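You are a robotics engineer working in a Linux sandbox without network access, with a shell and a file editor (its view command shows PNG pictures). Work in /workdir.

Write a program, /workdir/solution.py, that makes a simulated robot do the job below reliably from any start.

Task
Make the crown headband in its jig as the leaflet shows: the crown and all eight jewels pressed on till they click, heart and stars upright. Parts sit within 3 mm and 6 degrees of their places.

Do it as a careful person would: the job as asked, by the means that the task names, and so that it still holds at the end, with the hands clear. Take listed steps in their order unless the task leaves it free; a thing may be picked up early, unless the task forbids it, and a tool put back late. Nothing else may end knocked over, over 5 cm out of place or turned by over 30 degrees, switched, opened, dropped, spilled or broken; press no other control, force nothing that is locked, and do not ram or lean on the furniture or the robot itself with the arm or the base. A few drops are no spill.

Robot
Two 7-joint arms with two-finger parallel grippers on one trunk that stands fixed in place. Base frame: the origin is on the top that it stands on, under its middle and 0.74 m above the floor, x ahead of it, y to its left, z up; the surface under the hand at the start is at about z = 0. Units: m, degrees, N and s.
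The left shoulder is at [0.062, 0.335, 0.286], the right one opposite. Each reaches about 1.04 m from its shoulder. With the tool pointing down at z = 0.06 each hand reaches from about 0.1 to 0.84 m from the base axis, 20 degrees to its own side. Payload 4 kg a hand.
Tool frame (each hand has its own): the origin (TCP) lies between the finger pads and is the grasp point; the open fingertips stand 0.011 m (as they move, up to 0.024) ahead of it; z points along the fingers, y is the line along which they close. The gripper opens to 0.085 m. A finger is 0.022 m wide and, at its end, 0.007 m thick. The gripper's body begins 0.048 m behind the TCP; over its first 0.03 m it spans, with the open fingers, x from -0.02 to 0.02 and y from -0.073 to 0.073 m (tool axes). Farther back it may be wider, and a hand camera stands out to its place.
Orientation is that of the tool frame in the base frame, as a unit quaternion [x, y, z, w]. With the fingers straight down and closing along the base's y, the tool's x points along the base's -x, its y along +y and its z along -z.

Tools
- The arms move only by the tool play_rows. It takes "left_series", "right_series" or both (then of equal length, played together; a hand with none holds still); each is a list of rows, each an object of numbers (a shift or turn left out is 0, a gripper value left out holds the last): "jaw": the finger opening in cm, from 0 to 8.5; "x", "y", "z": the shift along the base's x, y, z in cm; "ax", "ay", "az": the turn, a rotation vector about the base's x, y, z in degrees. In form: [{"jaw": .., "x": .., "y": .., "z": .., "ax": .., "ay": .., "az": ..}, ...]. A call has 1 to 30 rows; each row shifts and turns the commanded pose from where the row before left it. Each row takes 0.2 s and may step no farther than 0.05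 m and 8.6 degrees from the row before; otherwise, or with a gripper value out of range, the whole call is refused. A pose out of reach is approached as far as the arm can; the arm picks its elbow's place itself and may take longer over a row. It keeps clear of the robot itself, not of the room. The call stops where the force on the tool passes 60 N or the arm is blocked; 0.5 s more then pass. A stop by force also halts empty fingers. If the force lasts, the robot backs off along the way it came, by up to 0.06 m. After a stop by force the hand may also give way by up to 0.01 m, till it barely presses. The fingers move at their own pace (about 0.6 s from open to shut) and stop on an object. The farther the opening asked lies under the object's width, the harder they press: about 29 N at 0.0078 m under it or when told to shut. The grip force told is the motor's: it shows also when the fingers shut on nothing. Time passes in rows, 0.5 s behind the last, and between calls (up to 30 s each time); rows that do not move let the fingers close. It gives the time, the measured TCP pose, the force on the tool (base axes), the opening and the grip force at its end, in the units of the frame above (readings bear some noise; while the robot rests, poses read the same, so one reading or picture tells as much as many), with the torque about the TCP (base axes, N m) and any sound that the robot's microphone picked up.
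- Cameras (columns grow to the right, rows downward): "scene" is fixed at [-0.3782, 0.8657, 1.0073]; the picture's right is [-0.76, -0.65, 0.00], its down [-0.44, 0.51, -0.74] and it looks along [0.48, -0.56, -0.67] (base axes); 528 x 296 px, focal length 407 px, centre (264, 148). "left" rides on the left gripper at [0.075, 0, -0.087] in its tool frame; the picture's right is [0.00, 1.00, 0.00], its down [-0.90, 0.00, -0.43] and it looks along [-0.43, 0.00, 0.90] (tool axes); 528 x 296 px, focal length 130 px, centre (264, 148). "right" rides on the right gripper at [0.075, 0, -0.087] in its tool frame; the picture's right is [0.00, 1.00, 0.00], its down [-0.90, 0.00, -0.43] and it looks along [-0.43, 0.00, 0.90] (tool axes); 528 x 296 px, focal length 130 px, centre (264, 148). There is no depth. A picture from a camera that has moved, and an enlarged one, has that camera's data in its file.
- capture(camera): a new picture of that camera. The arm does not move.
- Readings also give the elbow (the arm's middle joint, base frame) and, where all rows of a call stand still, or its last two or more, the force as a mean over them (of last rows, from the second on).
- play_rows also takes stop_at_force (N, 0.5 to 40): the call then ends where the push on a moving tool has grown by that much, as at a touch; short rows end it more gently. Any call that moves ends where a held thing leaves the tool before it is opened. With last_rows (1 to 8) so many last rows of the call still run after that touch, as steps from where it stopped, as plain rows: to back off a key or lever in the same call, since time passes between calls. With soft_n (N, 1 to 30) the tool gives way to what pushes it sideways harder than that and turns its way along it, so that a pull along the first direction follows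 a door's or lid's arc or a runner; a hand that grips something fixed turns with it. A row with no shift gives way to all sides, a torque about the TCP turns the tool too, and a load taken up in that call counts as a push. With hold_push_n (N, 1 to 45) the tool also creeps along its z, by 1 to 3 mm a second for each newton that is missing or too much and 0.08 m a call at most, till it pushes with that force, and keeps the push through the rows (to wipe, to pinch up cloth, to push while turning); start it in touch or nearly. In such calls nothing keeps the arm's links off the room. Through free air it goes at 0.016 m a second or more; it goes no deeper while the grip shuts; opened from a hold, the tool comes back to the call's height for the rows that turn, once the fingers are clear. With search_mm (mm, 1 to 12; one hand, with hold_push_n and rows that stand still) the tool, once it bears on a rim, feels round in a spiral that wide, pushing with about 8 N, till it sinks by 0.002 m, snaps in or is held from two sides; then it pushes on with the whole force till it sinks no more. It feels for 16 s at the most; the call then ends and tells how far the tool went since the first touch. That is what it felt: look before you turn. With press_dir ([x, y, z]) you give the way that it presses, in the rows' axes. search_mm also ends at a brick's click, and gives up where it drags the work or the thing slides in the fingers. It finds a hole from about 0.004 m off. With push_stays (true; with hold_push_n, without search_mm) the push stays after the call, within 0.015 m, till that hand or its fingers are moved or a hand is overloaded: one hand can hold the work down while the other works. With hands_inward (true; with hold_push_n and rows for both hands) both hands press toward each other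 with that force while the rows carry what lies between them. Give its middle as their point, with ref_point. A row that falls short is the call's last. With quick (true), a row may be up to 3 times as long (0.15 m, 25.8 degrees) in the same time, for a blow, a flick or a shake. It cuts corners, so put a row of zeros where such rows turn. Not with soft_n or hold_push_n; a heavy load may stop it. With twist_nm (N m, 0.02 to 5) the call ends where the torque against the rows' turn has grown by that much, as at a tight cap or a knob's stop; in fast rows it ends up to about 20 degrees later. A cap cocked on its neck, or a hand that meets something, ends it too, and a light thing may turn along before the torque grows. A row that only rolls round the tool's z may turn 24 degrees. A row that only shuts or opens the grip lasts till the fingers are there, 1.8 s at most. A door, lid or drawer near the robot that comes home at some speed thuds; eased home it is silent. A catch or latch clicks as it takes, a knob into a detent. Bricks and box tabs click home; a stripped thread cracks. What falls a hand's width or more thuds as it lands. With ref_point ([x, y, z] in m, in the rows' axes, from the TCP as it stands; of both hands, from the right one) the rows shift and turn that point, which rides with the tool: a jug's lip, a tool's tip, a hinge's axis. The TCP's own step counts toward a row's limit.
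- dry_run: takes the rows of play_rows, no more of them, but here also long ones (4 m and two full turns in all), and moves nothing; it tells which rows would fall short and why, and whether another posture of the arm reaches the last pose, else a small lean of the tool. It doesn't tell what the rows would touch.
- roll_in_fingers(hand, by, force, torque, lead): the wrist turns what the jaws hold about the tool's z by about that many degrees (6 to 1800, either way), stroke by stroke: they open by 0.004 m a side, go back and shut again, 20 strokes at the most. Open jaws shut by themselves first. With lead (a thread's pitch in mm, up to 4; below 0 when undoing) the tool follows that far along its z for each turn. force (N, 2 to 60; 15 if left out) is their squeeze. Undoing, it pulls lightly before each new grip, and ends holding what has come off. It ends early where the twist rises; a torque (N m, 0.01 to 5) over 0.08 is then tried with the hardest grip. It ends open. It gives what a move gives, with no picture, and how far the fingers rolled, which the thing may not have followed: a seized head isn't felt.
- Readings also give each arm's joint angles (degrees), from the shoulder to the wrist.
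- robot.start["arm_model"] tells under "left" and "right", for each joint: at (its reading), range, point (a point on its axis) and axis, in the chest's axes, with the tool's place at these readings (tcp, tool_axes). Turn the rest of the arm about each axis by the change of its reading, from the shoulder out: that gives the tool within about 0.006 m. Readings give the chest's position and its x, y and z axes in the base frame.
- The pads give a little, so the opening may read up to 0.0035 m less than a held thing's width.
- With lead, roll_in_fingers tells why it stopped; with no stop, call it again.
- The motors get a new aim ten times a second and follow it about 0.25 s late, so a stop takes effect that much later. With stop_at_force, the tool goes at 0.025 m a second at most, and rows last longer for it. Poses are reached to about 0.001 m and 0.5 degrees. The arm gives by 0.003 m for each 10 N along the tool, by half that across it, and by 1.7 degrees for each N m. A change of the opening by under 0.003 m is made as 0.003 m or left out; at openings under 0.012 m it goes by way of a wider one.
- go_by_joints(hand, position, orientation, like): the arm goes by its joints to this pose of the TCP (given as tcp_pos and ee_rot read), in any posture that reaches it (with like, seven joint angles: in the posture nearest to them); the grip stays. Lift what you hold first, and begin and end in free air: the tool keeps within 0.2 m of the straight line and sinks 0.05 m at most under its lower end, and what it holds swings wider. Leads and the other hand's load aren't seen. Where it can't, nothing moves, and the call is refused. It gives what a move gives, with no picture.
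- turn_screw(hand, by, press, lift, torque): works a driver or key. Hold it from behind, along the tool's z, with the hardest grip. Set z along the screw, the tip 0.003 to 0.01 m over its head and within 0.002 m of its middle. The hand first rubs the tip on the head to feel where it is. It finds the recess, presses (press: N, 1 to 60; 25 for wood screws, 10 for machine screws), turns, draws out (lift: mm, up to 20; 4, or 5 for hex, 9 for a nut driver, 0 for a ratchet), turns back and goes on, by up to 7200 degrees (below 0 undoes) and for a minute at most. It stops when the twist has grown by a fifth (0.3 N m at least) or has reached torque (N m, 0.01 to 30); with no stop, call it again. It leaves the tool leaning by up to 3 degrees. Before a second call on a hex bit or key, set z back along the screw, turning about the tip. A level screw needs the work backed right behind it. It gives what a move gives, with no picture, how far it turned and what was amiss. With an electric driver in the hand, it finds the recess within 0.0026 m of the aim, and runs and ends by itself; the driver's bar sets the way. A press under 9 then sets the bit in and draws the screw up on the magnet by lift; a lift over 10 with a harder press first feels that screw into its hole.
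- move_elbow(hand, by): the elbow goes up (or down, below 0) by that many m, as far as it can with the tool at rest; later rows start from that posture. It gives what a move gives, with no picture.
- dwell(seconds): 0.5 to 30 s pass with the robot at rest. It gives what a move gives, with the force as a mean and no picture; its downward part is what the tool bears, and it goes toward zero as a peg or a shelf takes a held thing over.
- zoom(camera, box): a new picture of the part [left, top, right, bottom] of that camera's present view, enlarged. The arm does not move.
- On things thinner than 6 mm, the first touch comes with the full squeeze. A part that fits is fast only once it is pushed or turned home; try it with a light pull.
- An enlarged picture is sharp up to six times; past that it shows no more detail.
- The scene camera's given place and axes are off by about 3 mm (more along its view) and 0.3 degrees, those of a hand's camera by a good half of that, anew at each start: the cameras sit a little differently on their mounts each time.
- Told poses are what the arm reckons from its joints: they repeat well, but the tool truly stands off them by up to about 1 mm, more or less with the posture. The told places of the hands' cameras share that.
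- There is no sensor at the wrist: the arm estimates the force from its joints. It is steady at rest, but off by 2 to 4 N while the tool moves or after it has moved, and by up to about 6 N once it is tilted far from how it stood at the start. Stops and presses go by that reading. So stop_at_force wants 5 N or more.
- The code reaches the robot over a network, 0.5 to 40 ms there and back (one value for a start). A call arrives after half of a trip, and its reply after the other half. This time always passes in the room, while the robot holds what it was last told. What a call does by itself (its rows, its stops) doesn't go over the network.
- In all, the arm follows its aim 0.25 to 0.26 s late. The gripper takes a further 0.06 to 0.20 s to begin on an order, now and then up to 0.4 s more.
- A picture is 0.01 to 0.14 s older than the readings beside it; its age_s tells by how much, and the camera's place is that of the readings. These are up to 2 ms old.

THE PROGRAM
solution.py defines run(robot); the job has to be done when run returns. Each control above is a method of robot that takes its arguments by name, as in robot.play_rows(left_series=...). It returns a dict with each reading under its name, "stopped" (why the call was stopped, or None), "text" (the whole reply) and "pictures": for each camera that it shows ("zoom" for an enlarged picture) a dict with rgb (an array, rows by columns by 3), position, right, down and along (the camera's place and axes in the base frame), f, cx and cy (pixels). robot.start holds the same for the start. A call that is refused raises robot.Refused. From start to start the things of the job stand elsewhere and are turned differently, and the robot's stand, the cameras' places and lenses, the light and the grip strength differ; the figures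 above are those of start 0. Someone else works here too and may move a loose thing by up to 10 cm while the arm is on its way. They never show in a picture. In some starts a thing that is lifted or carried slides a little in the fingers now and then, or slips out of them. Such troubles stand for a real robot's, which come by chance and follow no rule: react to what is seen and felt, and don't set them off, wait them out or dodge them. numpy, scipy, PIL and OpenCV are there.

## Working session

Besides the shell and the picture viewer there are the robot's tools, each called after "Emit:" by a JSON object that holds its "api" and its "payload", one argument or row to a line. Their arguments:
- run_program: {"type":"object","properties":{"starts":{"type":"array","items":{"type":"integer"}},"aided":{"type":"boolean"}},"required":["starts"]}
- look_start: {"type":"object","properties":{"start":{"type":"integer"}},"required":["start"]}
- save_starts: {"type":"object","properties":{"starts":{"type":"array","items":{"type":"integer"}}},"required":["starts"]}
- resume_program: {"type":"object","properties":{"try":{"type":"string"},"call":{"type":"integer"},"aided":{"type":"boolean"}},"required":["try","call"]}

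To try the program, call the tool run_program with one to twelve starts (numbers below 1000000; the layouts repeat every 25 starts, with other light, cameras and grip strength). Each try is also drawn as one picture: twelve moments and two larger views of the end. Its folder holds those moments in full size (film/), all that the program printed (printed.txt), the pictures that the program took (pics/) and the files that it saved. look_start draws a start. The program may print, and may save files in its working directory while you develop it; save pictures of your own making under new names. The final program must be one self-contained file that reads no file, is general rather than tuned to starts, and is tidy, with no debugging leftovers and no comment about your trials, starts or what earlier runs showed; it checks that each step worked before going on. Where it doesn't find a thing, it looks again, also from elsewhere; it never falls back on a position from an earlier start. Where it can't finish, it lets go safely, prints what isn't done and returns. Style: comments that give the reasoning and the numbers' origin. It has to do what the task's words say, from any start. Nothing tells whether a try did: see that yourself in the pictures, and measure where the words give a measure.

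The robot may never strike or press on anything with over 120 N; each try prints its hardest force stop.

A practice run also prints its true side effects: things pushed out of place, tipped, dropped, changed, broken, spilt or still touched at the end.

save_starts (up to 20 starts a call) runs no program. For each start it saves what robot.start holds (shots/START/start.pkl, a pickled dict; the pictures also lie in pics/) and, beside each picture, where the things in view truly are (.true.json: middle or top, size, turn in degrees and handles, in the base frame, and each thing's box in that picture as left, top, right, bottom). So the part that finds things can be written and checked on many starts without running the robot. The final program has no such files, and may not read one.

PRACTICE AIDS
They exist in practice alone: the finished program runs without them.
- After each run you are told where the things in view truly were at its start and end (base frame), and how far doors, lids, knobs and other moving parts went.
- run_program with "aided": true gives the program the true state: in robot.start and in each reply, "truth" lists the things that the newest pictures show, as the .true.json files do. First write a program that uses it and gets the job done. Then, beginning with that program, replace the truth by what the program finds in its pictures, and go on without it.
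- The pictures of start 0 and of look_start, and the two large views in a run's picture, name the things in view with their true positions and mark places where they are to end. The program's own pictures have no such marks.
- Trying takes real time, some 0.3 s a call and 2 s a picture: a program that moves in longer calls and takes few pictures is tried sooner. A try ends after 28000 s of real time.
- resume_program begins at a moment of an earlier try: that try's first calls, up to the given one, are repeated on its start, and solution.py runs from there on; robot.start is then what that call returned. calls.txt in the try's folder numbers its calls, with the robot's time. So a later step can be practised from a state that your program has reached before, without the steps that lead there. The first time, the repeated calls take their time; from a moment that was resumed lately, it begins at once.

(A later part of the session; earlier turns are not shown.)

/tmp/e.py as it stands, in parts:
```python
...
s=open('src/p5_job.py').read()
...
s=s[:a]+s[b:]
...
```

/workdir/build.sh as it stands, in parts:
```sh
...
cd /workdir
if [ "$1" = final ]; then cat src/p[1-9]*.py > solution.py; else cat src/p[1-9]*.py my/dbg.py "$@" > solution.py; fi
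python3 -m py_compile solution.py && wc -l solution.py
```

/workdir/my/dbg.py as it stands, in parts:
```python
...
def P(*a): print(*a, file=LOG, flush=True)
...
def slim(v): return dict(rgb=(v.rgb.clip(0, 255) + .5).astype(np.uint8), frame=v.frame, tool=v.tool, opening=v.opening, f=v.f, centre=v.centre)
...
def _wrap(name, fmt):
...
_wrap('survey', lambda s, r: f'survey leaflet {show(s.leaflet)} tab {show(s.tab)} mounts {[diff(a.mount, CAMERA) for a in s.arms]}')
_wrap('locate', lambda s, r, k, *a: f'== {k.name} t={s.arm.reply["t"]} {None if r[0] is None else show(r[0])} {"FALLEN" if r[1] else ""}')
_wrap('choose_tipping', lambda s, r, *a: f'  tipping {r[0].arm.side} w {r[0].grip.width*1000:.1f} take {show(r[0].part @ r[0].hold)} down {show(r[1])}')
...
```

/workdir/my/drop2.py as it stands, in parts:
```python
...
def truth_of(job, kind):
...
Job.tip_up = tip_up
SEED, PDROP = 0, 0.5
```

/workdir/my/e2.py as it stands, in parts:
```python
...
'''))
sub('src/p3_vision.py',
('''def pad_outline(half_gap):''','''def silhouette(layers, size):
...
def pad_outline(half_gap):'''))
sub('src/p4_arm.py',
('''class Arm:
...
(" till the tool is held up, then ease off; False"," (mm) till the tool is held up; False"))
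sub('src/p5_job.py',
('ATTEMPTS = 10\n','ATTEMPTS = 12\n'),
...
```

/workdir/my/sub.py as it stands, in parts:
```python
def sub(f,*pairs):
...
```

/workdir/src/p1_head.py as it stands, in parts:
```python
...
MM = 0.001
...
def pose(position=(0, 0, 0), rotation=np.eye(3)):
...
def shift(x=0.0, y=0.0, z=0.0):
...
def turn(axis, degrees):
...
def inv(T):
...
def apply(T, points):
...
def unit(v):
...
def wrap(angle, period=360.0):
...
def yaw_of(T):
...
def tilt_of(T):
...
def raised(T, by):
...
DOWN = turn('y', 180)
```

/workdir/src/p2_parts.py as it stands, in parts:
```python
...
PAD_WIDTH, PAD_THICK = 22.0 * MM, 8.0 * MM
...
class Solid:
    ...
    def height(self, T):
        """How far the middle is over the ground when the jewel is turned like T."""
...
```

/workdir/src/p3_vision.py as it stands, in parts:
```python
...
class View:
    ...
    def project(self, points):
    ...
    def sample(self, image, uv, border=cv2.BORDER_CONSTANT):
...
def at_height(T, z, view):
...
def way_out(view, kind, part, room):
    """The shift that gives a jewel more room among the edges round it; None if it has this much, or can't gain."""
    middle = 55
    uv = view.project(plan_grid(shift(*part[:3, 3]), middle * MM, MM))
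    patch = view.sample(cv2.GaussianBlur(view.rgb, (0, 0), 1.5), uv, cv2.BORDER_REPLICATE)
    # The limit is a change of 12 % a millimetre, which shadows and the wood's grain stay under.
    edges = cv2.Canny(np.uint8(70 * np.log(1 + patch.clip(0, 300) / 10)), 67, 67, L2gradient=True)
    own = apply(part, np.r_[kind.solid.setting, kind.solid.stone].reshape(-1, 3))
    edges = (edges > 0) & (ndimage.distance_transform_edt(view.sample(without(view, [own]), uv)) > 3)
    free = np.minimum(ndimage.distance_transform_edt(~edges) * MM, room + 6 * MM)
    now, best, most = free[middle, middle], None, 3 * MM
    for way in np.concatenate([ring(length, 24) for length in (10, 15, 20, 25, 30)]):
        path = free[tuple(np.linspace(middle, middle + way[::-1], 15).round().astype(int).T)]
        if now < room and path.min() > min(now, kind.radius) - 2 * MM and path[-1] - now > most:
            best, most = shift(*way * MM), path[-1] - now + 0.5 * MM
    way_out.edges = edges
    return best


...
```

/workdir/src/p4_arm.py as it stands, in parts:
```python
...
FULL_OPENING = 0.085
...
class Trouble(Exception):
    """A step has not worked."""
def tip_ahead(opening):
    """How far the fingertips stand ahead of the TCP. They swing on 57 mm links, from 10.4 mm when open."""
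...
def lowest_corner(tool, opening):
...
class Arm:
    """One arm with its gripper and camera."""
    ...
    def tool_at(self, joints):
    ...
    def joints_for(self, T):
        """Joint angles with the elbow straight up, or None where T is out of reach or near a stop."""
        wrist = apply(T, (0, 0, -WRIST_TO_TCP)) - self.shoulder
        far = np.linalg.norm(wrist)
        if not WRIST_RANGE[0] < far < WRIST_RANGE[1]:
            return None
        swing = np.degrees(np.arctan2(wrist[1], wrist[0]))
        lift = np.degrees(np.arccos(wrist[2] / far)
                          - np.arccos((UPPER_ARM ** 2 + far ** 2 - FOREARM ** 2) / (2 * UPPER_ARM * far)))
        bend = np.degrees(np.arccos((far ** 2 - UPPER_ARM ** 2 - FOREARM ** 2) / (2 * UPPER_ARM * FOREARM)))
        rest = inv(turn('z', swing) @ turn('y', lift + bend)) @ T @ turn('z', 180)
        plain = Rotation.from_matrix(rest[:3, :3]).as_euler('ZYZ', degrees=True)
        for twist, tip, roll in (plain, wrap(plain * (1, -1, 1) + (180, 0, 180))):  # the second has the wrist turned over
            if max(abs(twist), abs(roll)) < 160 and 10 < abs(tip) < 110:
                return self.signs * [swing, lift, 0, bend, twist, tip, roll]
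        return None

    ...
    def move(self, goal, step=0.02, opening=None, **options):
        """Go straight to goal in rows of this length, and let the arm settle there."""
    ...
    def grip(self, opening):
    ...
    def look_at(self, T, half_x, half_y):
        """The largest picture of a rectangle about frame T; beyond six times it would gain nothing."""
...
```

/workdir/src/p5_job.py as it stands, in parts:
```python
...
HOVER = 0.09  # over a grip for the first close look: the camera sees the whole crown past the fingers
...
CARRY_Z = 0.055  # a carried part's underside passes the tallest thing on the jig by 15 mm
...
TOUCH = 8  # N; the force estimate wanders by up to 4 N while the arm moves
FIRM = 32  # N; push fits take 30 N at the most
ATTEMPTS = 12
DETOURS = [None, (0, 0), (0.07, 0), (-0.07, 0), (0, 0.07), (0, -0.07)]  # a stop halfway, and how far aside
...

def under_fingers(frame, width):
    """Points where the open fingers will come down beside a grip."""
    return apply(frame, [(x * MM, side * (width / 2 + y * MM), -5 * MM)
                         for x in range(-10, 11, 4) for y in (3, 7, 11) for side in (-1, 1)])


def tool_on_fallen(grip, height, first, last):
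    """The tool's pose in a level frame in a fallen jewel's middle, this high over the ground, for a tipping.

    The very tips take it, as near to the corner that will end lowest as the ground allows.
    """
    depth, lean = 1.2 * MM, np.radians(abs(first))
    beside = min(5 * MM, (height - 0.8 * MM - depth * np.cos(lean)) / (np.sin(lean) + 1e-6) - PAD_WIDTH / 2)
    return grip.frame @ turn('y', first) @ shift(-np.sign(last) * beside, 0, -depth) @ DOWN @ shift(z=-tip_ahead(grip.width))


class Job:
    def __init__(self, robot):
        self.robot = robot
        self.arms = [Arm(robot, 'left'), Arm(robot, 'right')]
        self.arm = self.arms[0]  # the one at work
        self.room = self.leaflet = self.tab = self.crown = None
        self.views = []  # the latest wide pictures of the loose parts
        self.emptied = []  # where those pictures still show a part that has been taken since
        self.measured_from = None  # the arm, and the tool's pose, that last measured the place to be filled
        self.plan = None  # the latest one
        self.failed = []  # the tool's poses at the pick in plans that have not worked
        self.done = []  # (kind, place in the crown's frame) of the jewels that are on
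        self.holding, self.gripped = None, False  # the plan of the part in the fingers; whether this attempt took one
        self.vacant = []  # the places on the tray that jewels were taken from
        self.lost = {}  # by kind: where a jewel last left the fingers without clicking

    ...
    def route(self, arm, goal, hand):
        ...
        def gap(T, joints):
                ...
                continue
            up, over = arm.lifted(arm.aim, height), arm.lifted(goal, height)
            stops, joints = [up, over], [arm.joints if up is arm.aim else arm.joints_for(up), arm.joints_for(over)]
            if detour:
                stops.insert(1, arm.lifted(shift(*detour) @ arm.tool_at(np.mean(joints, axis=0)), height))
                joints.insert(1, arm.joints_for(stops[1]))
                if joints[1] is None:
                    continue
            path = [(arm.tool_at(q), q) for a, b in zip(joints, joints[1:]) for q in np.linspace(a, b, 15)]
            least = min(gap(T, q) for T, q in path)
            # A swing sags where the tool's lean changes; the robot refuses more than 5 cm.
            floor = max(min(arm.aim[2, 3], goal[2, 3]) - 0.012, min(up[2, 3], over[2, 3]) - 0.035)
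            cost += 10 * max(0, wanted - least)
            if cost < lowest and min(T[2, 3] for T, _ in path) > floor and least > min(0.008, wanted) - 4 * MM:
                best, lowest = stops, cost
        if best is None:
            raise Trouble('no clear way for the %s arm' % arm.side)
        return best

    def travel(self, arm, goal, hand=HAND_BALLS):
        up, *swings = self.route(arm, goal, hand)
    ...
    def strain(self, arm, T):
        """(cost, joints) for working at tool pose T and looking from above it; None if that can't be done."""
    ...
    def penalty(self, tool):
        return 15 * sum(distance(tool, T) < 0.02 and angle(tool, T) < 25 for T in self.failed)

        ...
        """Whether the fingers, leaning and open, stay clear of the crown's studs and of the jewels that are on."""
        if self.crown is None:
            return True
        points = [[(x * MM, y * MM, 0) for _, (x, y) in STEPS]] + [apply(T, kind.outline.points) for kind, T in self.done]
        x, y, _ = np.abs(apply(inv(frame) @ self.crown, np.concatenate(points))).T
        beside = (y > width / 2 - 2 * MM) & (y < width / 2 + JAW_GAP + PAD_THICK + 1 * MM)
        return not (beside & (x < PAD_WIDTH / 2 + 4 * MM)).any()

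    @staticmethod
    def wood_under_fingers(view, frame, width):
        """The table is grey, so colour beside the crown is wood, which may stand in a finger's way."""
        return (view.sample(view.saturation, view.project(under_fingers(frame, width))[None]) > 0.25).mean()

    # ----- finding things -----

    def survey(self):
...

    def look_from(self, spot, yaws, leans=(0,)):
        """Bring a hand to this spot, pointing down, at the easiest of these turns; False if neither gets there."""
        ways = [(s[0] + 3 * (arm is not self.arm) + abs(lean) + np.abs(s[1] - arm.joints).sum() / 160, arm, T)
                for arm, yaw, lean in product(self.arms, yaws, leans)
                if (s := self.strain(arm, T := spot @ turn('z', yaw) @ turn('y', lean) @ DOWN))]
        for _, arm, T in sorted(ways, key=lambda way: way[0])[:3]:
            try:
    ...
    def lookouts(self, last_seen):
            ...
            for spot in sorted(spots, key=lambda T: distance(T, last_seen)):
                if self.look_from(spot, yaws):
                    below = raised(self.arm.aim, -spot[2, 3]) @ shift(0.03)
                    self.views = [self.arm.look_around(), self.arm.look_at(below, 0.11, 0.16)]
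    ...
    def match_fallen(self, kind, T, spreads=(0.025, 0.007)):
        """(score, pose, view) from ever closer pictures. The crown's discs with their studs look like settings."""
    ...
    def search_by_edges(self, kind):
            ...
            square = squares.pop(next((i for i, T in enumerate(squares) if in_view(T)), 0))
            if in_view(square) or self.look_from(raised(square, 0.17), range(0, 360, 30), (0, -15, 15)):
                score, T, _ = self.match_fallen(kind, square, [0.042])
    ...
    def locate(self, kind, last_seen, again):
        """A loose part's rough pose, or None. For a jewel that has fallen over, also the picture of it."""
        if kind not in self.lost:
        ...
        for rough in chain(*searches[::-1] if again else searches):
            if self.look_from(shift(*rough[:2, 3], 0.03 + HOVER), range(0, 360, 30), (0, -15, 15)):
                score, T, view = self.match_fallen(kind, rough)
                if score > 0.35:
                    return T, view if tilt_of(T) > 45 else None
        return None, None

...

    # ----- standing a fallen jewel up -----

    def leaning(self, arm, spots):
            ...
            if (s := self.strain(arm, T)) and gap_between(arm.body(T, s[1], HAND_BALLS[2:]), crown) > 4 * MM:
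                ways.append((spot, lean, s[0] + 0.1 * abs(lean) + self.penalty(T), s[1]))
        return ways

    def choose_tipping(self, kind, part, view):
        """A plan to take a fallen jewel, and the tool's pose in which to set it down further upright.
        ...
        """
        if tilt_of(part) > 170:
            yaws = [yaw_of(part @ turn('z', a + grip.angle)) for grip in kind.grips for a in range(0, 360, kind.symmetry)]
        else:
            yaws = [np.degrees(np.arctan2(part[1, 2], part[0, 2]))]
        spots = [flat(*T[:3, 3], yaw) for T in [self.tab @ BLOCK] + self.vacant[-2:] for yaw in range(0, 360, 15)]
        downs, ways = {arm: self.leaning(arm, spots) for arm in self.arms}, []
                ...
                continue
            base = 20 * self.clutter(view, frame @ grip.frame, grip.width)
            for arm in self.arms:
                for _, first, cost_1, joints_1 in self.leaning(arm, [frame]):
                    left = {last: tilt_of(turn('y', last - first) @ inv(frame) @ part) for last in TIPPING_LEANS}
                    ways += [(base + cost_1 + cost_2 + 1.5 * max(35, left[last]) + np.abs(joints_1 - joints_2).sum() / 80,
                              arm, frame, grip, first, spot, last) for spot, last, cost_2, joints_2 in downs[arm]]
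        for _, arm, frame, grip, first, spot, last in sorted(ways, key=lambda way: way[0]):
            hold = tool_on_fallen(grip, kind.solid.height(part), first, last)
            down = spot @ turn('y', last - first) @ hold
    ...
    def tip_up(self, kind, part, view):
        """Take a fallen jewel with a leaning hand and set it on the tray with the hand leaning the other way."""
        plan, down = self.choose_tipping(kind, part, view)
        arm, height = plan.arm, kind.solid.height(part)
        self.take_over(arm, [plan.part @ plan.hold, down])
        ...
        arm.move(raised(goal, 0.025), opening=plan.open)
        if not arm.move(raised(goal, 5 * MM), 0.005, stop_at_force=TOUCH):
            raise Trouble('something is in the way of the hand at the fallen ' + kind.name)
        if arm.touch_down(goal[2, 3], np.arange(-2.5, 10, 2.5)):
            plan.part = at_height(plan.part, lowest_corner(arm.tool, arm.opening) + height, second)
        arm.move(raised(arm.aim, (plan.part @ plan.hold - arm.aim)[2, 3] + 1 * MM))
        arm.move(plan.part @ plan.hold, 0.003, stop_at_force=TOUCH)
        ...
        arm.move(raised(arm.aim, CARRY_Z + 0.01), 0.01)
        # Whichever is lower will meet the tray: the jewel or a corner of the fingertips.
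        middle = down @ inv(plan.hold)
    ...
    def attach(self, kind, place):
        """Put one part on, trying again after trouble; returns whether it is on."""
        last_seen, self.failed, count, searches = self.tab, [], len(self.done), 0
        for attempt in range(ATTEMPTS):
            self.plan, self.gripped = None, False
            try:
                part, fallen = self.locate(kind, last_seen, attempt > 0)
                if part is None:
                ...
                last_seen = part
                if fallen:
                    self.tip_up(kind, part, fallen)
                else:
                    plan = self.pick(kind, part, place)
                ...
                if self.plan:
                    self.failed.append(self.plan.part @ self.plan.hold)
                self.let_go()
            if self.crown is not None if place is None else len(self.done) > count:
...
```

```bash
cd /workdir && cat my/probe.py; cat my/d6.py; cat my/h2.py; cat my/hh.sh; cat my/sub.py
```

```text
def things(robot, side):
    tr = robot.capture(camera=side).get('truth', []); return tr['things'] if isinstance(tr, dict) else tr
def run(robot):
    job = Job(robot); job.survey()
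    def near(p, name):
        c = [t for t in things(robot, job.arm.side) if name in t['name']]
        return min(c, key=lambda t: np.linalg.norm(np.subtract(t['centre'], p)[:2])) if c else None
    def drag(t, way, extra):
        p = np.array(t['centre']); job.look_from(shift(*p[:2], 0.08), range(0, 360, 30), (0, -15, 15)); a = job.arm
        a.grip(0); top = 2 * p[2] - (0.004 if p[2] > 0.0095 and t['tilt'] in (0, 180) else 0)
        home = pose((*p[:2], top), a.aim[:3, :3]) @ shift(z=-tip_ahead(0))
        a.move(raised(home, 0.008), 0.01); f0 = a.force.copy()
        ok = a.touch_down(home[2, 3], np.arange(-4, 10, 2.0)); a.move(raised(a.aim, -extra * MM)); f1 = a.force - f0
        a.move(shift(*way) @ a.aim, 0.003); f2 = a.force - f0
        a.move(raised(a.aim, 0.06), 0.01); a.grip(FULL_OPENING)
        u = near(p, t['name']); P(t['name'], 'tilt', t['tilt'], p * 1000, 'lean', round(180 - tilt_of(a.aim)), ok, 'F', f1, f2, 'way', np.array(way) * 1000, 'moved', np.subtract(u['centre'], p) * 1000, u['tilt'], 'tray', near(p, 'tray')['centre'])
    job.look_from(job.tab @ shift(0.25, -0.06, 0.2), (90, 270))
    tray = near((0, 0, 0), 'tray'); P(tray['centre']); c = np.array(tray['centre'])
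    for name, extra in (('heart', 0), ('purple', 0), ('star', 2), ('pink', -0.7)):
        t = near(c, name); way = unit(c - t['centre'] + 1e-3)[:2] * 0.018; drag(t, way, extra)
    job.attach(CROWN, None); rng = np.random.default_rng(1)
    for kind in (GREEN, STAR, HEART, PINK, PURPLE):
        try:
            plan = job.pick(kind, job.locate(kind, job.tab, 0)[0], shift(0, 0, SETTING)); a = plan.arm
            a.move(raised(a.aim, 0.05), 0.01); T = a.aim.copy(); T[:2, 3] = apply(job.tab, (0.13, rng.uniform(-0.1, 0.05), 0))[:2]
            for lean in (25, -25, 0):
                if job.strain(a, T @ turn('y', lean)): T = T @ turn('y', lean); break
            job.travel(a, T, plan.hand()); a.play([{'jaw': 4.0, 'x': 0.3}] * 2); a.aim = a.tool; job.holding = None
            a.move(a.lifted(a.aim, 0.14), opening=FULL_OPENING); t = near(T[:3, 3], kind.name)
            w = rng.uniform(0, 6.28); drag(t, (0.02 * np.cos(w), 0.02 * np.sin(w)), 0); job.views = []; job.lost = {}
        except (Trouble, robot.Refused) as e: P('X', e); job.let_go()
exec(open('/workdir/my/d4.py').read().split("\nif __name__")[0])
ims=[]
import os
if not os.path.exists('/tmp/L.pkl'): pickle.dump([match_solid(full(r['views'][1]),K[r['kind']],shift(*r['p']),.007)[1] for r in D if r['views']],open('/tmp/L.pkl','wb'))
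L=[(full(r['views'][0]),K[r['kind']],T) for r,T in zip([r for r in D if r['views']],pickle.load(open('/tmp/L.pkl','rb')))]
for run,ids in (('026_start16',(22,29,37)),('026_start1',(128,254,262,38,95))):
    F=pickle.load(open(f'/workdir/runs/{run}/fits.pkl','rb'))
    L+=[(full(F[i][2][0]),K[F[i][1]],F[i+1][6]) for i in ids]
for v,k,part in L[int(sys.argv[1]):int(sys.argv[2])]:
    grid=plan_grid(shift(*part[:3,3]),.055,MM); im=v.sample(cv2.GaussianBlur(v.rgb,(0,0),1),v.project(grid),cv2.BORDER_REPLICATE)
    e=ndimage.gaussian_gradient_magnitude(np.log(im+10),.7,axes=(0,1)).max(axis=2)
    im=im.clip(0,255).astype(np.uint8); way_out(v,k,part,.01); im[way_out.edges]=(0,255,255); im=cv2.resize(im,None,fx=2,fy=2)
    for rm,col in((14,(255,128,0)),(8,(255,0,0))):
        w=way_out(v,k,part,k.radius+rm*MM)
        if w is not None: cv2.arrowedLine(im,(111,111),(int(111+w[0,3]*2000),int(111+w[1,3]*2000)),col,2)
    ims.append(im)
put('a.png',ims,6)
exec(open('/workdir/my/h.py').read().split("def sim(")[0])
Job.clutter=staticmethod(lambda *a:0)
def sim(n,rng):
    global STAT; STAT={}
    r=R(); r.start=pickle.load(open(f'/workdir/shots/{n}/start.pkl','rb')); j=Job(r); T=truth(n)
    j.tab=true_tab(n); j.leaflet=true_leaf(n); j.room=Room(j.tab,j.leaflet,j.arms); j.crown=j.tab@CROWN_SEAT
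    for a in j.arms: a.move(shift(.275,np.copysign(.17,a.shoulder[1]),HIGH)@DOWN)
    tray=tp(T['jewel tray'][0]) if 'jewel tray' in T else flat(.161,-.143,0,-85)
    offs=[(0,0),(-.05,.05),(.05,-.05),(0,.05),(.05,0),(-.05,0),(.05,.05),(-.05,-.05)]; out=[]
    for k,(kind,xy) in enumerate(STEPS):
        j.vacant.append(tray@shift(*offs[k],TRAY_Z))
        u=rng.uniform(0,.6); p=j.vacant[-1][:2,3]*(1-u)+u*j.tab[:2,3]+rng.normal(0,.03,2)
        rests=[X for X in kind.solid.rests if tilt_of(X)>45]; tl=rng.choice(sorted({round(tilt_of(X)) for X in rests}))
        rests=[X for X in rests if abs(tilt_of(X)-tl)<1]; X=rests[rng.integers(len(rests))]
        part=shift(*p,kind.solid.height(X))@X; t0=time.time()
        o=f"{kind.name[:2]}{tl}"
        try:
          for step in range(6):
            plan,down=j.choose_tipping(kind,part,None); a=plan.arm; take=plan.part@plan.hold
            after=down@inv(take)@part
            j.take_over(a,[take,down]); j.travel(a,raised(take,.05)); a.move(take); a.move(raised(a.aim,CARRY_Z+.01)); j.travel(a,raised(down,CARRY_Z),plan.hand()); a.move(raised(down,CARRY_Z))
            t=tilt_of(after); o+=f">{t:.0f}{a.side[0]}{'B' if distance(after,j.tab@BLOCK)<.03 else ''}"+"*"*int(abs(a.joints[4])>80)
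            if t<50: break
            t2=90 if t<107 else 141 if (t<155 and kind.symmetry==36) else 180
            ax=unit(np.cross([0,0,1],after[:3,2])); part=after.copy(); part[:3,:3]=Rotation.from_rotvec(ax*np.radians(t2-t)).as_matrix()@after[:3,:3]; part[2,3]=(.018 if distance(part,j.tab@BLOCK)<.03 else .004)+kind.solid.height(part)
          else: o='!!'+o
          out.append(o)
        except Trouble as e: out.append('!'+o+str(e)[:5])
    print(n,*out,{k:round(float(v),3) for k,v in STAT.items()},f'{time.time()-t0:.1f}s',flush=True)
seed=int(sys.argv[1])
for n in (map(int,sys.argv[2:]) if sys.argv[2:] else range(25)): sim(n,np.random.default_rng(seed*100+n))
export OMP_NUM_THREADS=1; cd /workdir; (python3 my/h.py $1 $(seq 0 12) > /tmp/h0 2>&1 & python3 my/h.py $1 $(seq 13 24) > /tmp/h1 2>&1; wait); cat /tmp/h0 /tmp/h1
def sub(f,*pairs):
    s=open(f).read()
    for a,b in pairs:
        assert s.count(a)==1,(s.count(a),a)
        s=s.replace(a,b)
    open(f,'w').write(s)
```

```bash
cd /workdir && cp -r src /tmp/src_before && python3 - <<'EOF'
import sys; sys.path.insert(0,'my')
from sub import sub
sub('src/p4_arm.py',
("""        for twist, tip, roll in (plain, wrap(plain * (1, -1, 1) + (180, 0, 180))):  # the second has the wrist turned over
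""","""        turned_over = wrap(plain * (1, -1, 1) + (180, 0, 180))
        for twist, tip, roll in sorted((plain, turned_over), key=lambda angles: abs(angles[0])):
"""))
sub('src/p3_vision.py',("    way_out.edges = edges\n",""))
sub('src/p5_job.py',
("ATTEMPTS = 12","ATTEMPTS = 16"),
('''def tool_on_fallen(grip, height, first, last):
    """The tool's pose in a level frame in a fallen jewel's middle, this high over the ground, for a tipping.

    The very tips take it, as near to the corner that will end lowest as the ground allows.
    """
    depth, lean = 1.2 * MM, np.radians(abs(first))
    beside = min(5 * MM, (height - 0.8 * MM - depth * np.cos(lean)) / (np.sin(lean) + 1e-6) - PAD_WIDTH / 2)
    return grip.frame @ turn('y', first) @ shift(-np.sign(last) * beside, 0, -depth) @ DOWN @ shift(z=-tip_ahead(grip.width))
''','''def tool_on_fallen(grip, height, depth, first, last):
    """The tool's pose in a level frame in a fallen jewel's middle, this high over the ground, for a tipping.

    The pads' lower corner passes just over the ground. Their other corner will end lowest, so the jewel
    is taken as near to that one as still leaves its middle this deep between the tips.
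    """
    room, (cos, _, sin) = height - 0.8 * MM, np.abs(turn('y', first)[0, :3])
    beside = min(5 * MM, (room - depth * cos) / (sin + 1e-6) - PAD_WIDTH / 2)
    tips = shift(np.sign(first or -last) * beside, 0, ((PAD_WIDTH / 2 + beside) * sin - room) / cos)
    return grip.frame @ turn('y', first) @ tips @ DOWN @ shift(z=-tip_ahead(grip.width))
'''),
("        self.failed = []  # the tool's poses at the pick in plans that have not worked\n",
 "        self.tried = []  # tool poses that have not led to the present part being on\n"),
("""            path = [(arm.tool_at(q), q) for a, b in zip(joints, joints[1:]) for q in np.linspace(a, b, 15)]
            least = min(gap(T, q) for T, q in path)
            # A swing sags where the tool's lean changes; the robot refuses more than 5 cm.
            floor = max(min(arm.aim[2, 3], goal[2, 3]) - 0.012, min(up[2, 3], over[2, 3]) - 0.035)
            cost += 10 * max(0, wanted - least)
            if cost < lowest and min(T[2, 3] for T, _ in path) > floor and least > min(0.008, wanted) - 4 * MM:
                best, lowest = stops, cost
""","""            path = [(arm.tool_at(q), q) for a, b in zip(joints, joints[1:]) for q in np.linspace(a, b, 15)]
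            legs = np.reshape([T[:3, 3] for T, _ in path], (-1, 15, 3))
            # The robot refuses a swing that bulges by over 20 cm or sags by over 5 cm.
            bulge = np.linalg.norm(legs - np.linspace(legs[:, 0], legs[:, -1], 15, axis=1), axis=2).max()
            floor = max(min(arm.aim[2, 3], goal[2, 3]) - 0.012, min(up[2, 3], over[2, 3]) - 0.035)
            if bulge > 0.18 or legs[..., 2].min() < floor:
                continue
            least = min(gap(T, q) for T, q in path)
            cost += 10 * max(0, wanted - least)
            if cost < lowest and least > min(0.008, wanted) - 4 * MM:
                best, lowest = stops, cost
"""),
("for T in self.failed)","for T in self.tried)"),
('''    def look_from(self, spot, yaws, leans=(0,)):
        """Bring a hand to this spot, pointing down, at the easiest of these turns; False if neither gets there."""
        ways = [(s[0] + 3 * (arm is not self.arm) + abs(lean) + np.abs(s[1] - arm.joints).sum() / 160, arm, T)
                for arm, yaw, lean in product(self.arms, yaws, leans)
                if (s := self.strain(arm, T := spot @ turn('z', yaw) @ turn('y', lean) @ DOWN))]
''','''    def bring(self, point, spot, yaws=range(0, 360, 30), leans=(0, -15, 15)):
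        """Bring a point of either hand to this spot, pointing down, at the easiest turn; False if that fails."""
        ways = [(s[0] + 3 * (arm is not self.arm) + abs(lean) + np.abs(s[1] - arm.joints).sum() / 160, arm, T)
                for arm, yaw, lean in product(self.arms, yaws, leans)
                if (s := self.strain(arm, T := spot @ turn('z', yaw) @ turn('y', lean) @ DOWN @ inv(point)))]
'''),
("""                if self.look_from(spot, yaws):
""","""                if self.bring(IN_SIGHT, spot, yaws, [0]):
"""),
("self.look_from(raised(square, 0.17), range(0, 360, 30), (0, -15, 15))","self.bring(IN_SIGHT, raised(square, 0.17))"),
('''        """A loose part's rough pose, or None. For a jewel that has fallen over, also the picture of it."""''',
 '''        """A loose part's rough pose, or None. For a jewel that has been lost, also a picture of it from above."""'''),
("""            if self.look_from(shift(*rough[:2, 3], 0.03 + HOVER), range(0, 360, 30), (0, -15, 15)):
                score, T, view = self.match_fallen(kind, rough)
                if score > 0.35:
                    return T, view if tilt_of(T) > 45 else None
""","""            if self.bring(IN_SIGHT, shift(*rough[:2, 3], HOVER)):
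                score, T, _ = self.match_fallen(kind, rough)
                if score > 0.35:
                    return T, self.arm.look_at(shift(*T[:3, 3]), 0.05, 0.05)
"""),
("ATTEMPTS = 16\n","ATTEMPTS = 16\nIN_SIGHT = shift(0.05)  # in the tool frame: clear of the fingers, and nearly under the camera\n"),
("    # ----- standing a fallen jewel up -----\n",'''    # ----- a jewel that has fallen -----

    def drag(self, part, way):
        """Slide a jewel along under the shut fingertips. A push of twice the first touch would take the tray along."""
        ahead = pose(4 * MM * unit(way[:3, 3]))  # keeps the tips off what it lies against
        if not self.bring(shift(z=tip_ahead(0)), ahead @ shift(*part[:2, 3], CARRY_Z)):
            raise Trouble('neither arm reaches the fallen jewel')
        arm, self.views = self.arm, []
        arm.grip(0)
        if arm.touch_down(arm.aim[2, 3], np.arange(6, CARRY_Z / MM - 5, 1.5)):
            arm.move(way @ arm.aim, 0.003)
        arm.move(raised(arm.aim, CARRY_Z), 0.01)
        arm.grip(FULL_OPENING)
'''),
("0.1 * abs(lean) + self.penalty(T)","0.1 * abs(lean) + 2 * self.penalty(T)"),
("    def choose_tipping(self, kind, part, view):","    def choose_tipping(self, kind, part):"),
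("""        if tilt_of(part) > 170:
            yaws = [yaw_of(part @ turn('z', a + grip.angle)) for grip in kind.grips for a in range(0, 360, kind.symmetry)]
        else:
            yaws = [np.degrees(np.arctan2(part[1, 2], part[0, 2]))]
""","""        height = kind.solid.height(part)
        # Upside down, its setting stands clear of the ground. On its side it is widest low down.
        if tilt_of(part) > 170:
            turns = range(0, 360, kind.symmetry)
            depth, yaws = 1.2 * MM, [yaw_of(part @ turn('z', a + grip.angle)) for grip in kind.grips for a in turns]
        else:
            depth, yaws = 0.7 * height, [np.degrees(np.arctan2(part[1, 2], part[0, 2]))]
"""),
("            base = 20 * self.clutter(view, frame @ grip.frame, grip.width)\n",""),
("[(base + cost_1 + cost_2 + 1.5","[(cost_1 + cost_2 + 1.5"),
("tool_on_fallen(grip, kind.solid.height(part), first, last)","tool_on_fallen(grip, height, depth, first, last)"),
('''    @staticmethod
    def clutter(view, frame, width):
        """The share of the ground under the open fingers that doesn't look like the rest of it."""
        colours = view.sample(view.rgb, view.project(under_fingers(frame, width))[None])[0]
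        return (np.abs(colours - np.median(colours, axis=0)).max(axis=1) > 30).mean()

''',''),
("""and set it on the tray with the hand leaning the other way.\"\"\"
        plan, down = self.choose_tipping(kind, part, view)
""","""and set it down with the hand leaning the other way.\"\"\"
        plan, down = self.choose_tipping(kind, part)
        self.tried.append(down)
"""),
("""        if not arm.move(raised(goal, 5 * MM), 0.005, stop_at_force=TOUCH):
            raise Trouble('something is in the way of the hand at the fallen ' + kind.name)
        if arm.touch_down(goal[2, 3], np.arange(-2.5, 10, 2.5)):
            plan.part = at_height(plan.part, lowest_corner(arm.tool, arm.opening) + height, second)
""","""        if arm.touch_down(goal[2, 3], np.arange(-20, (plan.part[2, 3] - height) / MM + 5, 2.5)):
            plan.part = at_height(plan.part, lowest_corner(arm.tool, arm.opening) + height, second)
"""),
("Whichever is lower will meet the tray:","Whichever is lower will touch first:"),
("""        last_seen, self.failed, count, searches = self.tab, [], len(self.done), 0
""","""        last_seen, self.tried, count, searches, way, room = self.tab, [], len(self.done), 0, None, 8 * MM
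"""),
("part, fallen = self.locate","part, view = self.locate"),
("""                if fallen:
                    self.tip_up(kind, part, fallen)
""","""                # A jewel that can't be dragged any further is tried where it is.
                way = way_out(view, kind, part, kind.radius + room) if view and way is None else None
                if way is not None:
                    self.drag(part, way)
                elif tilt_of(part) > 45:
                    self.tip_up(kind, part, view)
"""),
("""                    self.failed.append(self.plan.part @ self.plan.hold)
""","""                    self.tried.append(self.plan.part @ self.plan.hold)
                    room = (14 if view else 8) * MM
"""),
("""    def wood_under_fingers(view, frame, width):
        \"\"\"The table is grey, so colour beside the crown is wood, which may stand in a finger's way.\"\"\"
        return (view.sample(view.saturation, view.project(under_fingers(frame, width))[None]) > 0.25).mean()
""","""    def wood_under_fingers(view, frame, width):
        \"\"\"The table is grey, so colour beside the crown is wood, which may stand in a finger's way.\"\"\"
        points = [(x * MM, side * (width / 2 + y * MM), -5 * MM)
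                  for x, y, side in product(range(-10, 11, 4), (3, 7, 11), (-1, 1))]
        return (view.sample(view.saturation, view.project(apply(frame, points))[None]) > 0.25).mean()
"""),
('''def under_fingers(frame, width):
    """Points where the open fingers will come down beside a grip."""
    return apply(frame, [(x * MM, side * (width / 2 + y * MM), -5 * MM)
                         for x in range(-10, 11, 4) for y in (3, 7, 11) for side in (-1, 1)])


''',''),
)
sub('my/dbg.py',
("""{"FALLEN" if r[1] else ""}')""","""{f"TILT {tilt_of(r[0]):.0f}" if r[1] else ""}')
_wo = way_out
def way_out(view, kind, part, room):
    w = _wo(view, kind, part, room); P(f'  way#{len(FITS)} room {room*1000:.0f}', None if w is None else (w[:2, 3] * 1000).round())
    FITS.append(('way', kind.name, [slim(view)], part, room, None, w, 0)); return w
_wrap('drag', lambda s, r, *a: f'  dragged t={s.arm.reply["t"]}')
_td = Arm.touch_down
def touch_down(self, *a):
    f = self.force[2]; r = _td(self, *a); P(f'   touch {r} tips {lowest_corner(self.tool, self.opening)*1000:.1f} F {self.force[2]-f:.1f}'); return r
Arm.touch_down = touch_down"""))
sub('my/h2.py',("j.choose_tipping(kind,part,None)","j.choose_tipping(kind,part)"))
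sub('my/drop2.py',("SEED, PDROP = 0, 0.5","""_drag = Job.drag
def drag(self, part, way):
    try: return _drag(self, part, way)
    finally: P('  TRUTH after drag', truth_of(self, KIND[0]))
Job.drag = drag
KIND = [None]; _att = Job.attach
def attach(self, kind, place):
    KIND[0] = kind; return _att(self, kind, place)
Job.attach = attach
SEED, PDROP = 0, 0.5"""))
EOF
./build.sh my/drop2.py; cat my/h.py; grep -n "look_from\|failed" src/*.py my/h.py
```

```text
1778 solution.py
# offline planning harness
import glob,pickle,sys,time,os
exec(''.join(open(f).read() for f in sorted(glob.glob('/workdir/src/p[1-5]*.py'))))
from PIL import Image
exec(open('/workdir/my/truth.py').read())
np.set_printoptions(suppress=True,linewidth=200,precision=2)
class R: pass
def mv(self,goal,*a,**k):
    self.aim=self.tool=goal; q=self.joints_for(goal)
    if q is None: STAT['unreach']=STAT.get('unreach',0)+1
    else: self.joints=q
    return True
Arm.move=mv; Arm.swing_to=mv
_route=Job.route
def route(self,arm,goal,balls):
    st=_route(self,arm,goal,balls); js=[arm.joints if st[0] is arm.aim else arm.joints_for(st[0])]+[arm.joints_for(T) for T in st[1:]]
    path=[arm.tool_at(q) for a,b in zip(js,js[1:]) for q in np.linspace(a,b,40)]
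    g=min(self.room.clearance(arm.body(arm.tool_at(q),q,balls)) for a,b in zip(js,js[1:]) for q in np.linspace(a,b,40)); STAT['gap']=min(STAT.get('gap',1),g)
    if len(st)>2: STAT['detour']=STAT.get('detour',0)+1
    if balls is not HAND_BALLS: STAT['carry']=max(STAT.get('carry',0),max(T[2,3] for T in path))
    o=self.arms[arm is self.arms[0]]
    def pts(a,q):
        L=a.links(q); e=apply(L[2],a.points[3]); w=apply(a.tool_at(q),(0,0,-WRIST_TO_TCP)); t=a.tool_at(q)
        return np.r_[np.linspace(a.shoulder,e,8)[2:],np.linspace(e,w,8),apply(t,HAND_BALLS[:,:3])]
    po=pts(o,o.joints); STAT['arms']=min(STAT.get('arms',1),min(np.linalg.norm(pts(arm,q)[:,None]-po,axis=2).min() for a,b in zip(js,js[1:]) for q in np.linspace(a,b,10)))
    return st
Job.route=route
def sim(n,rng=None):
    global STAT; STAT={}
    r=R(); r.start=pickle.load(open(f'/workdir/shots/{n}/start.pkl','rb')); j=Job(r); T=truth(n)
    j.tab=true_tab(n); j.leaflet=true_leaf(n); j.room=Room(j.tab,j.leaflet,j.arms)
    for a in j.arms: a.move(shift(.275,np.copysign(.17,a.shoulder[1]),HIGH)@DOWN)
    crown=tp(T['gold crown'][0],.018) if 'gold crown' in T else flat(.094,-.122,.018,70)
    tray=tp(T['jewel tray'][0]) if 'jewel tray' in T else flat(.161,-.143,0,-85)
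    offs=[(0,0),(-.05,.05),(.05,-.05),(0,.05),(.05,0),(-.05,0),(.05,.05),(-.05,-.05)]; out=[]
    def jit(P):
        if rng is None: return P
        for _ in range(100):
            a=rng.uniform(0,6.28); Q=shift(*(rng.uniform(.03,.1)*np.array([np.cos(a),np.sin(a)])))@P@turn('z',rng.uniform(-180,180))
            x,y=(inv(j.tab)@Q)[:2,3]
            if j.room.clearance(np.array([[*Q[:3,3],.07 if P is crown else .015]]))>0 and (abs(x)>(.14 if P is crown else .09) or y>.12) and y>-.25: return Q
        return P
    for k,(kind,xy) in enumerate([(CROWN,None)]+STEPS):
        place=None if xy is None else shift(xy[0]*MM,xy[1]*MM,SETTING)
        part=jit(crown if xy is None else tray@flat(*offs[k-1],kind.rest_z,25+(k>1)*17*k))
        try:
            seat=j.seat(place); p=j.choose(kind,part,seat); a=p.arm; tool=seat@p.spin@p.hold
            j.take_over(a,[p.part@p.hold,tool])
            if not j.is_measured(kind,a,tool): j.travel(a,raised(tool,HOVER)); j.measured_from=(a,tool)
            j.travel(a,raised(p.part@p.hold,HOVER)); a.move(p.part@p.hold); under=kind.thick+(.007 if kind is CROWN else 0)
            a.move(raised(a.aim,max(.02,CARRY_Z+under-p.part[2,3]))); j.travel(a,raised(tool,CARRY_Z+under-seat[2,3]),p.hand()); a.move(raised(tool,HOVER))
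            out.append(f"{a.side[0]}{kind.grips.index(p.grip)}/{180-tilt_of(tool):.0f}/{min(j.room.clearance(a.body(X,a.joints_for(X))) for X in (p.part@p.hold,tool))*1000:.0f}")
        except Trouble as e: out.append('!'+str(e)[:9]+str((part[:2,3]*1000).round()))
        if place is None: j.crown=seat
        else: j.done.append((kind,place))
    print(n,*out,{k:round(float(v),3) for k,v in STAT.items()},flush=True)
if __name__=='__main__':
    seed=int(sys.argv[1])
    for n in (map(int,sys.argv[2:]) if sys.argv[2:] else range(25)): sim(n,np.random.default_rng(seed*100+n) if seed else None)
```

```bash
cd /workdir && time bash my/hh.sh 0 && time bash my/hh.sh 3
```

```text
0 r1/12/45 r0/0/39 r0/0/45 r0/6/40 r0/0/42 r0/3/52 r0/0/36 r0/0/53 r0/0/43 {'gap': 0.035, 'arms': 0.153, 'carry': 0.083}
1 l0/0/38 r0/3/53 r0/6/49 r0/0/54 r0/0/49 r0/0/50 r0/0/58 r0/3/42 r0/0/62 {'gap': 0.029, 'arms': 0.191, 'carry': 0.082}
2 r0/0/42 l0/0/44 l0/0/55 l0/3/28 l0/0/48 l0/0/43 l0/0/43 l0/3/47 l0/0/39 {'gap': 0.026, 'arms': 0.136, 'carry': 0.083}
3 r0/0/36 l0/0/40 l0/0/47 l0/0/25 l0/0/39 l0/0/40 l0/0/49 l0/3/45 l0/0/26 {'gap': 0.025, 'arms': 0.149, 'carry': 0.081}
4 l0/0/40 r0/3/52 r0/6/50 r0/0/53 r0/0/33 r0/0/38 r0/0/50 r0/3/34 r0/0/62 {'gap': 0.036, 'arms': 0.211, 'detour': 1.0, 'carry': 0.082}
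5 l2/0/20 r0/3/55 r0/6/60 r0/0/50 r0/0/36 r0/0/47 r0/0/49 r0/3/47 r0/0/62 {'gap': 0.019, 'arms': 0.146, 'detour': 2.0, 'carry': 0.082}
6 r0/0/46 l0/0/36 l0/0/46 l0/0/46 l0/0/37 l0/0/45 l0/0/45 r0/0/39 l0/0/43 {'gap': 0.031, 'arms': 0.158, 'carry': 0.081}
7 l0/0/31 r0/3/54 r0/6/54 r0/0/54 r0/0/49 r0/0/51 r0/0/61 r0/3/44 r0/0/63 {'gap': 0.025, 'arms': 0.17, 'detour': 1.0, 'carry': 0.082}
8 l0/0/35 r0/3/48 r0/6/49 r0/0/46 r0/0/41 r0/0/43 r0/0/57 r0/3/37 r0/0/59 {'gap': 0.027, 'arms': 0.193, 'detour': 1.0, 'carry': 0.082}
9 l2/0/29 r0/3/57 r0/6/62 r0/0/50 r0/0/38 r0/0/47 r0/0/52 r0/3/51 r0/0/62 {'gap': 0.034, 'arms': 0.179, 'detour': 3.0, 'carry': 0.082}
10 l0/0/20 r0/3/54 r0/6/59 r0/0/47 r0/0/57 r0/0/49 r0/0/61 r0/3/48 r0/0/60 {'gap': 0.03, 'arms': 0.224, 'detour': 1.0, 'carry': 0.082}
11 l0/0/25 r0/3/47 r0/6/53 r0/0/42 r0/0/46 r0/0/36 r0/0/34 r0/3/37 r0/0/47 {'gap': 0.03, 'arms': 0.16, 'detour': 2.0, 'carry': 0.082}
12 l2/0/36 r0/3/56 r0/6/54 r0/0/56 r0/0/53 r0/0/52 r0/0/61 r0/3/46 r0/0/64 {'gap': 0.032, 'arms': 0.192, 'carry': 0.082}
13 l2/0/38 r1/6/56 r0/12/57 r0/9/48 r0/0/57 r0/3/50 r0/0/63 r0/6/45 r0/0/63 {'gap': 0.031, 'arms': 0.203, 'carry': 0.082}
14 l0/0/3 r0/3/46 r0/6/44 r0/0/47 r0/0/38 r0/0/43 r0/0/53 r0/3/37 r0/0/58 {'gap': 0.002, 'arms': 0.164, 'carry': 0.082}
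15 l0/0/35 r0/3/51 r0/6/52 r0/0/49 r0/0/40 r0/0/47 r0/0/59 r0/3/41 r0/0/61 {'gap': 0.028, 'arms': 0.18, 'detour': 2.0, 'carry': 0.082}
16 r0/0/40 l0/0/44 l0/0/49 l0/3/33 l0/0/41 l0/0/36 l0/0/51 l0/3/42 l0/0/20 {'gap': 0.03, 'arms': 0.172, 'carry': 0.081}
17 r0/0/41 l0/0/50 l0/0/54 l0/0/24 l0/0/61 l0/0/65 l0/0/51 l0/0/66 l0/0/49 {'gap': 0.023, 'arms': 0.126, 'carry': 0.083}
18 l0/3/14 r0/3/57 r0/6/57 r0/0/55 r0/0/51 r0/0/53 r0/0/63 r0/3/48 r0/0/65 {'gap': 0.013, 'arms': 0.175, 'detour': 1.0, 'carry': 0.082}
19 l0/0/45 r0/3/54 r0/6/58 r0/0/50 r0/0/55 r0/0/49 r0/0/61 r0/3/46 r0/0/62 {'gap': 0.035, 'arms': 0.21, 'detour': 1.0, 'carry': 0.082}
20 l0/0/33 r0/3/48 r0/6/44 r0/0/51 r0/0/34 r0/0/45 r0/0/40 r0/3/36 r0/0/50 {'gap': 0.025, 'arms': 0.144, 'carry': 0.126}
21 l0/0/35 r0/3/53 r0/6/58 r0/0/47 r0/0/54 r0/0/48 r0/0/60 r0/3/45 r0/0/60 {'gap': 0.028, 'arms': 0.144, 'carry': 0.082}
22 l0/0/39 r0/3/45 r0/6/39 r0/0/49 r0/0/40 r0/0/42 r0/0/51 r0/3/39 r0/0/57 {'gap': 0.035, 'arms': 0.211, 'carry': 0.082}
23 l0/0/46 r0/3/61 r0/6/65 r0/0/56 r0/0/63 r0/0/57 r0/0/66 r0/3/56 r0/0/65 {'gap': 0.036, 'arms': 0.223, 'carry': 0.082}
24 l0/0/20 r0/3/54 r0/6/54 r0/0/51 r0/0/50 r0/0/49 r0/0/61 r0/3/44 r0/0/62 {'gap': 0.019, 'arms': 0.149, 'detour': 1.0, 'carry': 0.082}
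0 r0/6/37 r0/3/43 r0/0/32 l0/6/43 r0/0/42 r0/3/52 r0/0/36 r0/6/58 l0/9/21 {'gap': 0.031, 'arms': 0.162, 'carry': 0.082}
1 l0/0/36 r0/3/39 r0/6/48 r0/0/57 r0/0/36 r0/0/49 r0/0/58 r0/3/37 r0/0/60 {'gap': 0.035, 'arms': 0.188, 'carry': 0.082}
2 r0/0/46 l0/0/41 l0/0/45 l0/9/54 l0/0/48 l0/6/-5 l0/0/43 l0/0/50 l0/15/24 {'gap': -0.006, 'arms': 0.103, 'carry': 0.083}
3 r0/0/46 r0/0/46 r0/0/23 l0/3/27 l0/0/42 l0/0/26 l0/0/45 l0/3/42 l0/0/45 {'gap': 0.026, 'arms': 0.144, 'carry': 0.082}
4 l2/3/30 r0/3/56 r0/6/48 r0/0/49 r0/0/33 r0/0/31 r0/0/44 r0/3/34 r0/3/57 {'gap': 0.029, 'arms': 0.173, 'detour': 3.0, 'carry': 0.128}
5 l2/6/29 r0/3/50 r0/6/52 r0/0/53 r0/0/37 r0/0/48 r0/0/65 r0/3/53 r0/0/65 {'gap': 0.021, 'arms': 0.153, 'detour': 2.0, 'carry': 0.082}
6 r0/0/32 l0/0/36 l0/0/50 l0/0/39 l0/0/40 l0/0/39 l0/0/49 r0/0/39 r0/3/56 {'gap': 0.03, 'arms': 0.178, 'carry': 0.081}
7 l0/0/42 r0/3/61 r0/6/44 r0/0/58 r0/0/42 r0/0/45 r0/0/55 r0/3/41 r0/3/65 {'gap': 0.024, 'arms': 0.179, 'carry': 0.082}
8 l0/0/24 r0/3/37 r0/6/60 r0/0/36 r0/0/42 r0/0/41 r0/0/59 r0/3/40 r0/0/52 {'gap': 0.023, 'arms': 0.171, 'carry': 0.082}
9 l0/0/34 r0/3/60 r0/6/64 r0/0/53 r0/0/38 r0/0/35 r0/3/50 r0/3/59 r0/0/53 {'gap': 0.025, 'arms': 0.197, 'detour': 1.0, 'carry': 0.082}
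10 l1/0/33 r0/3/53 r0/6/65 r0/0/41 r0/0/56 r0/0/61 r0/0/64 r0/3/51 r0/0/56 {'gap': 0.025, 'arms': 0.186, 'carry': 0.082}
11 l0/0/25 r0/3/48 r0/6/39 r0/0/36 r0/0/46 r0/0/41 r0/0/56 r0/3/31 r0/0/36 {'gap': 0.028, 'arms': 0.207, 'detour': 1.0, 'carry': 0.233}
12 l0/6/23 r0/3/51 r0/6/43 r0/0/51 r0/0/60 r0/0/58 r0/0/55 r0/3/53 r0/3/67 {'gap': 0.018, 'arms': 0.165, 'carry': 0.082}
13 l2/0/36 r1/6/62 r0/12/47 r0/9/53 r0/0/64 r0/3/48 r0/0/59 r0/6/37 r0/6/67 {'gap': 0.015, 'arms': 0.2, 'carry': 0.082}
14 l0/0/29 r0/3/53 r0/6/44 r0/0/53 r0/0/38 r0/0/41 r0/0/51 r0/3/49 r0/0/61 {'gap': 0.035, 'arms': 0.191, 'detour': 1.0, 'carry': 0.082}
15 l0/0/43 r0/3/55 r0/6/47 r0/0/36 r0/0/40 r0/0/39 r0/0/50 r0/3/49 r0/0/62 {'gap': 0.028, 'arms': 0.204, 'carry': 0.092}
16 r0/0/35 l0/0/34 l0/0/30 l0/9/21 l0/0/55 l0/0/46 l0/9/26 l0/3/57 l0/0/43 {'gap': 0.02, 'arms': 0.119, 'carry': 0.083}
17 r0/0/52 l0/0/64 l0/0/37 l0/9/23 l0/0/52 l0/6/24 l0/0/44 l0/0/61 l0/3/22 {'gap': 0.02, 'arms': 0.129, 'carry': 0.084}
18 l0/0/38 r0/3/52 r0/6/48 r0/0/53 r0/0/48 r0/0/56 r0/0/60 r0/3/54 r0/3/65 {'gap': 0.028, 'arms': 0.207, 'carry': 0.082}
19 l0/0/28 r0/3/64 r0/6/51 r0/0/50 r0/0/58 r0/0/40 r0/0/65 r0/3/47 r0/0/52 {'gap': 0.027, 'arms': 0.149, 'detour': 2.0, 'carry': 0.082}
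20 l2/0/31 r0/3/44 r0/6/37 r0/0/50 r0/0/34 r0/0/46 r0/0/40 r0/3/41 r0/0/50 {'gap': 0.021, 'arms': 0.179, 'detour': 1.0, 'carry': 0.126}
21 l0/0/46 r0/3/46 r0/6/57 r0/0/50 r0/0/55 r0/0/41 r0/0/63 r0/3/48 r0/0/56 {'gap': 0.035, 'arms': 0.213, 'carry': 0.082}
22 l0/0/49 r0/3/54 r0/6/41 r0/0/39 r0/0/42 r0/0/38 r0/0/41 r0/3/45 r0/0/53 {'gap': 0.035, 'arms': 0.212, 'detour': 1.0, 'carry': 0.082}
23 l0/0/35 r0/3/61 r0/6/66 r0/0/61 r0/3/67 r0/0/54 r0/6/67 r0/3/51 r0/0/63 {'gap': 0.031, 'arms': 0.215, 'carry': 0.082}
24 l0/0/24 r0/3/62 r0/6/46 r0/0/39 r0/0/50 r0/0/58 r0/0/66 r0/3/36 r0/0/65 {'gap': 0.012, 'arms': 0.186, 'carry': 0.082}
real	0m17.662s
user	0m32.923s
sys	0m0.148s

real	0m19.873s
user	0m35.744s
sys	0m0.124s
```

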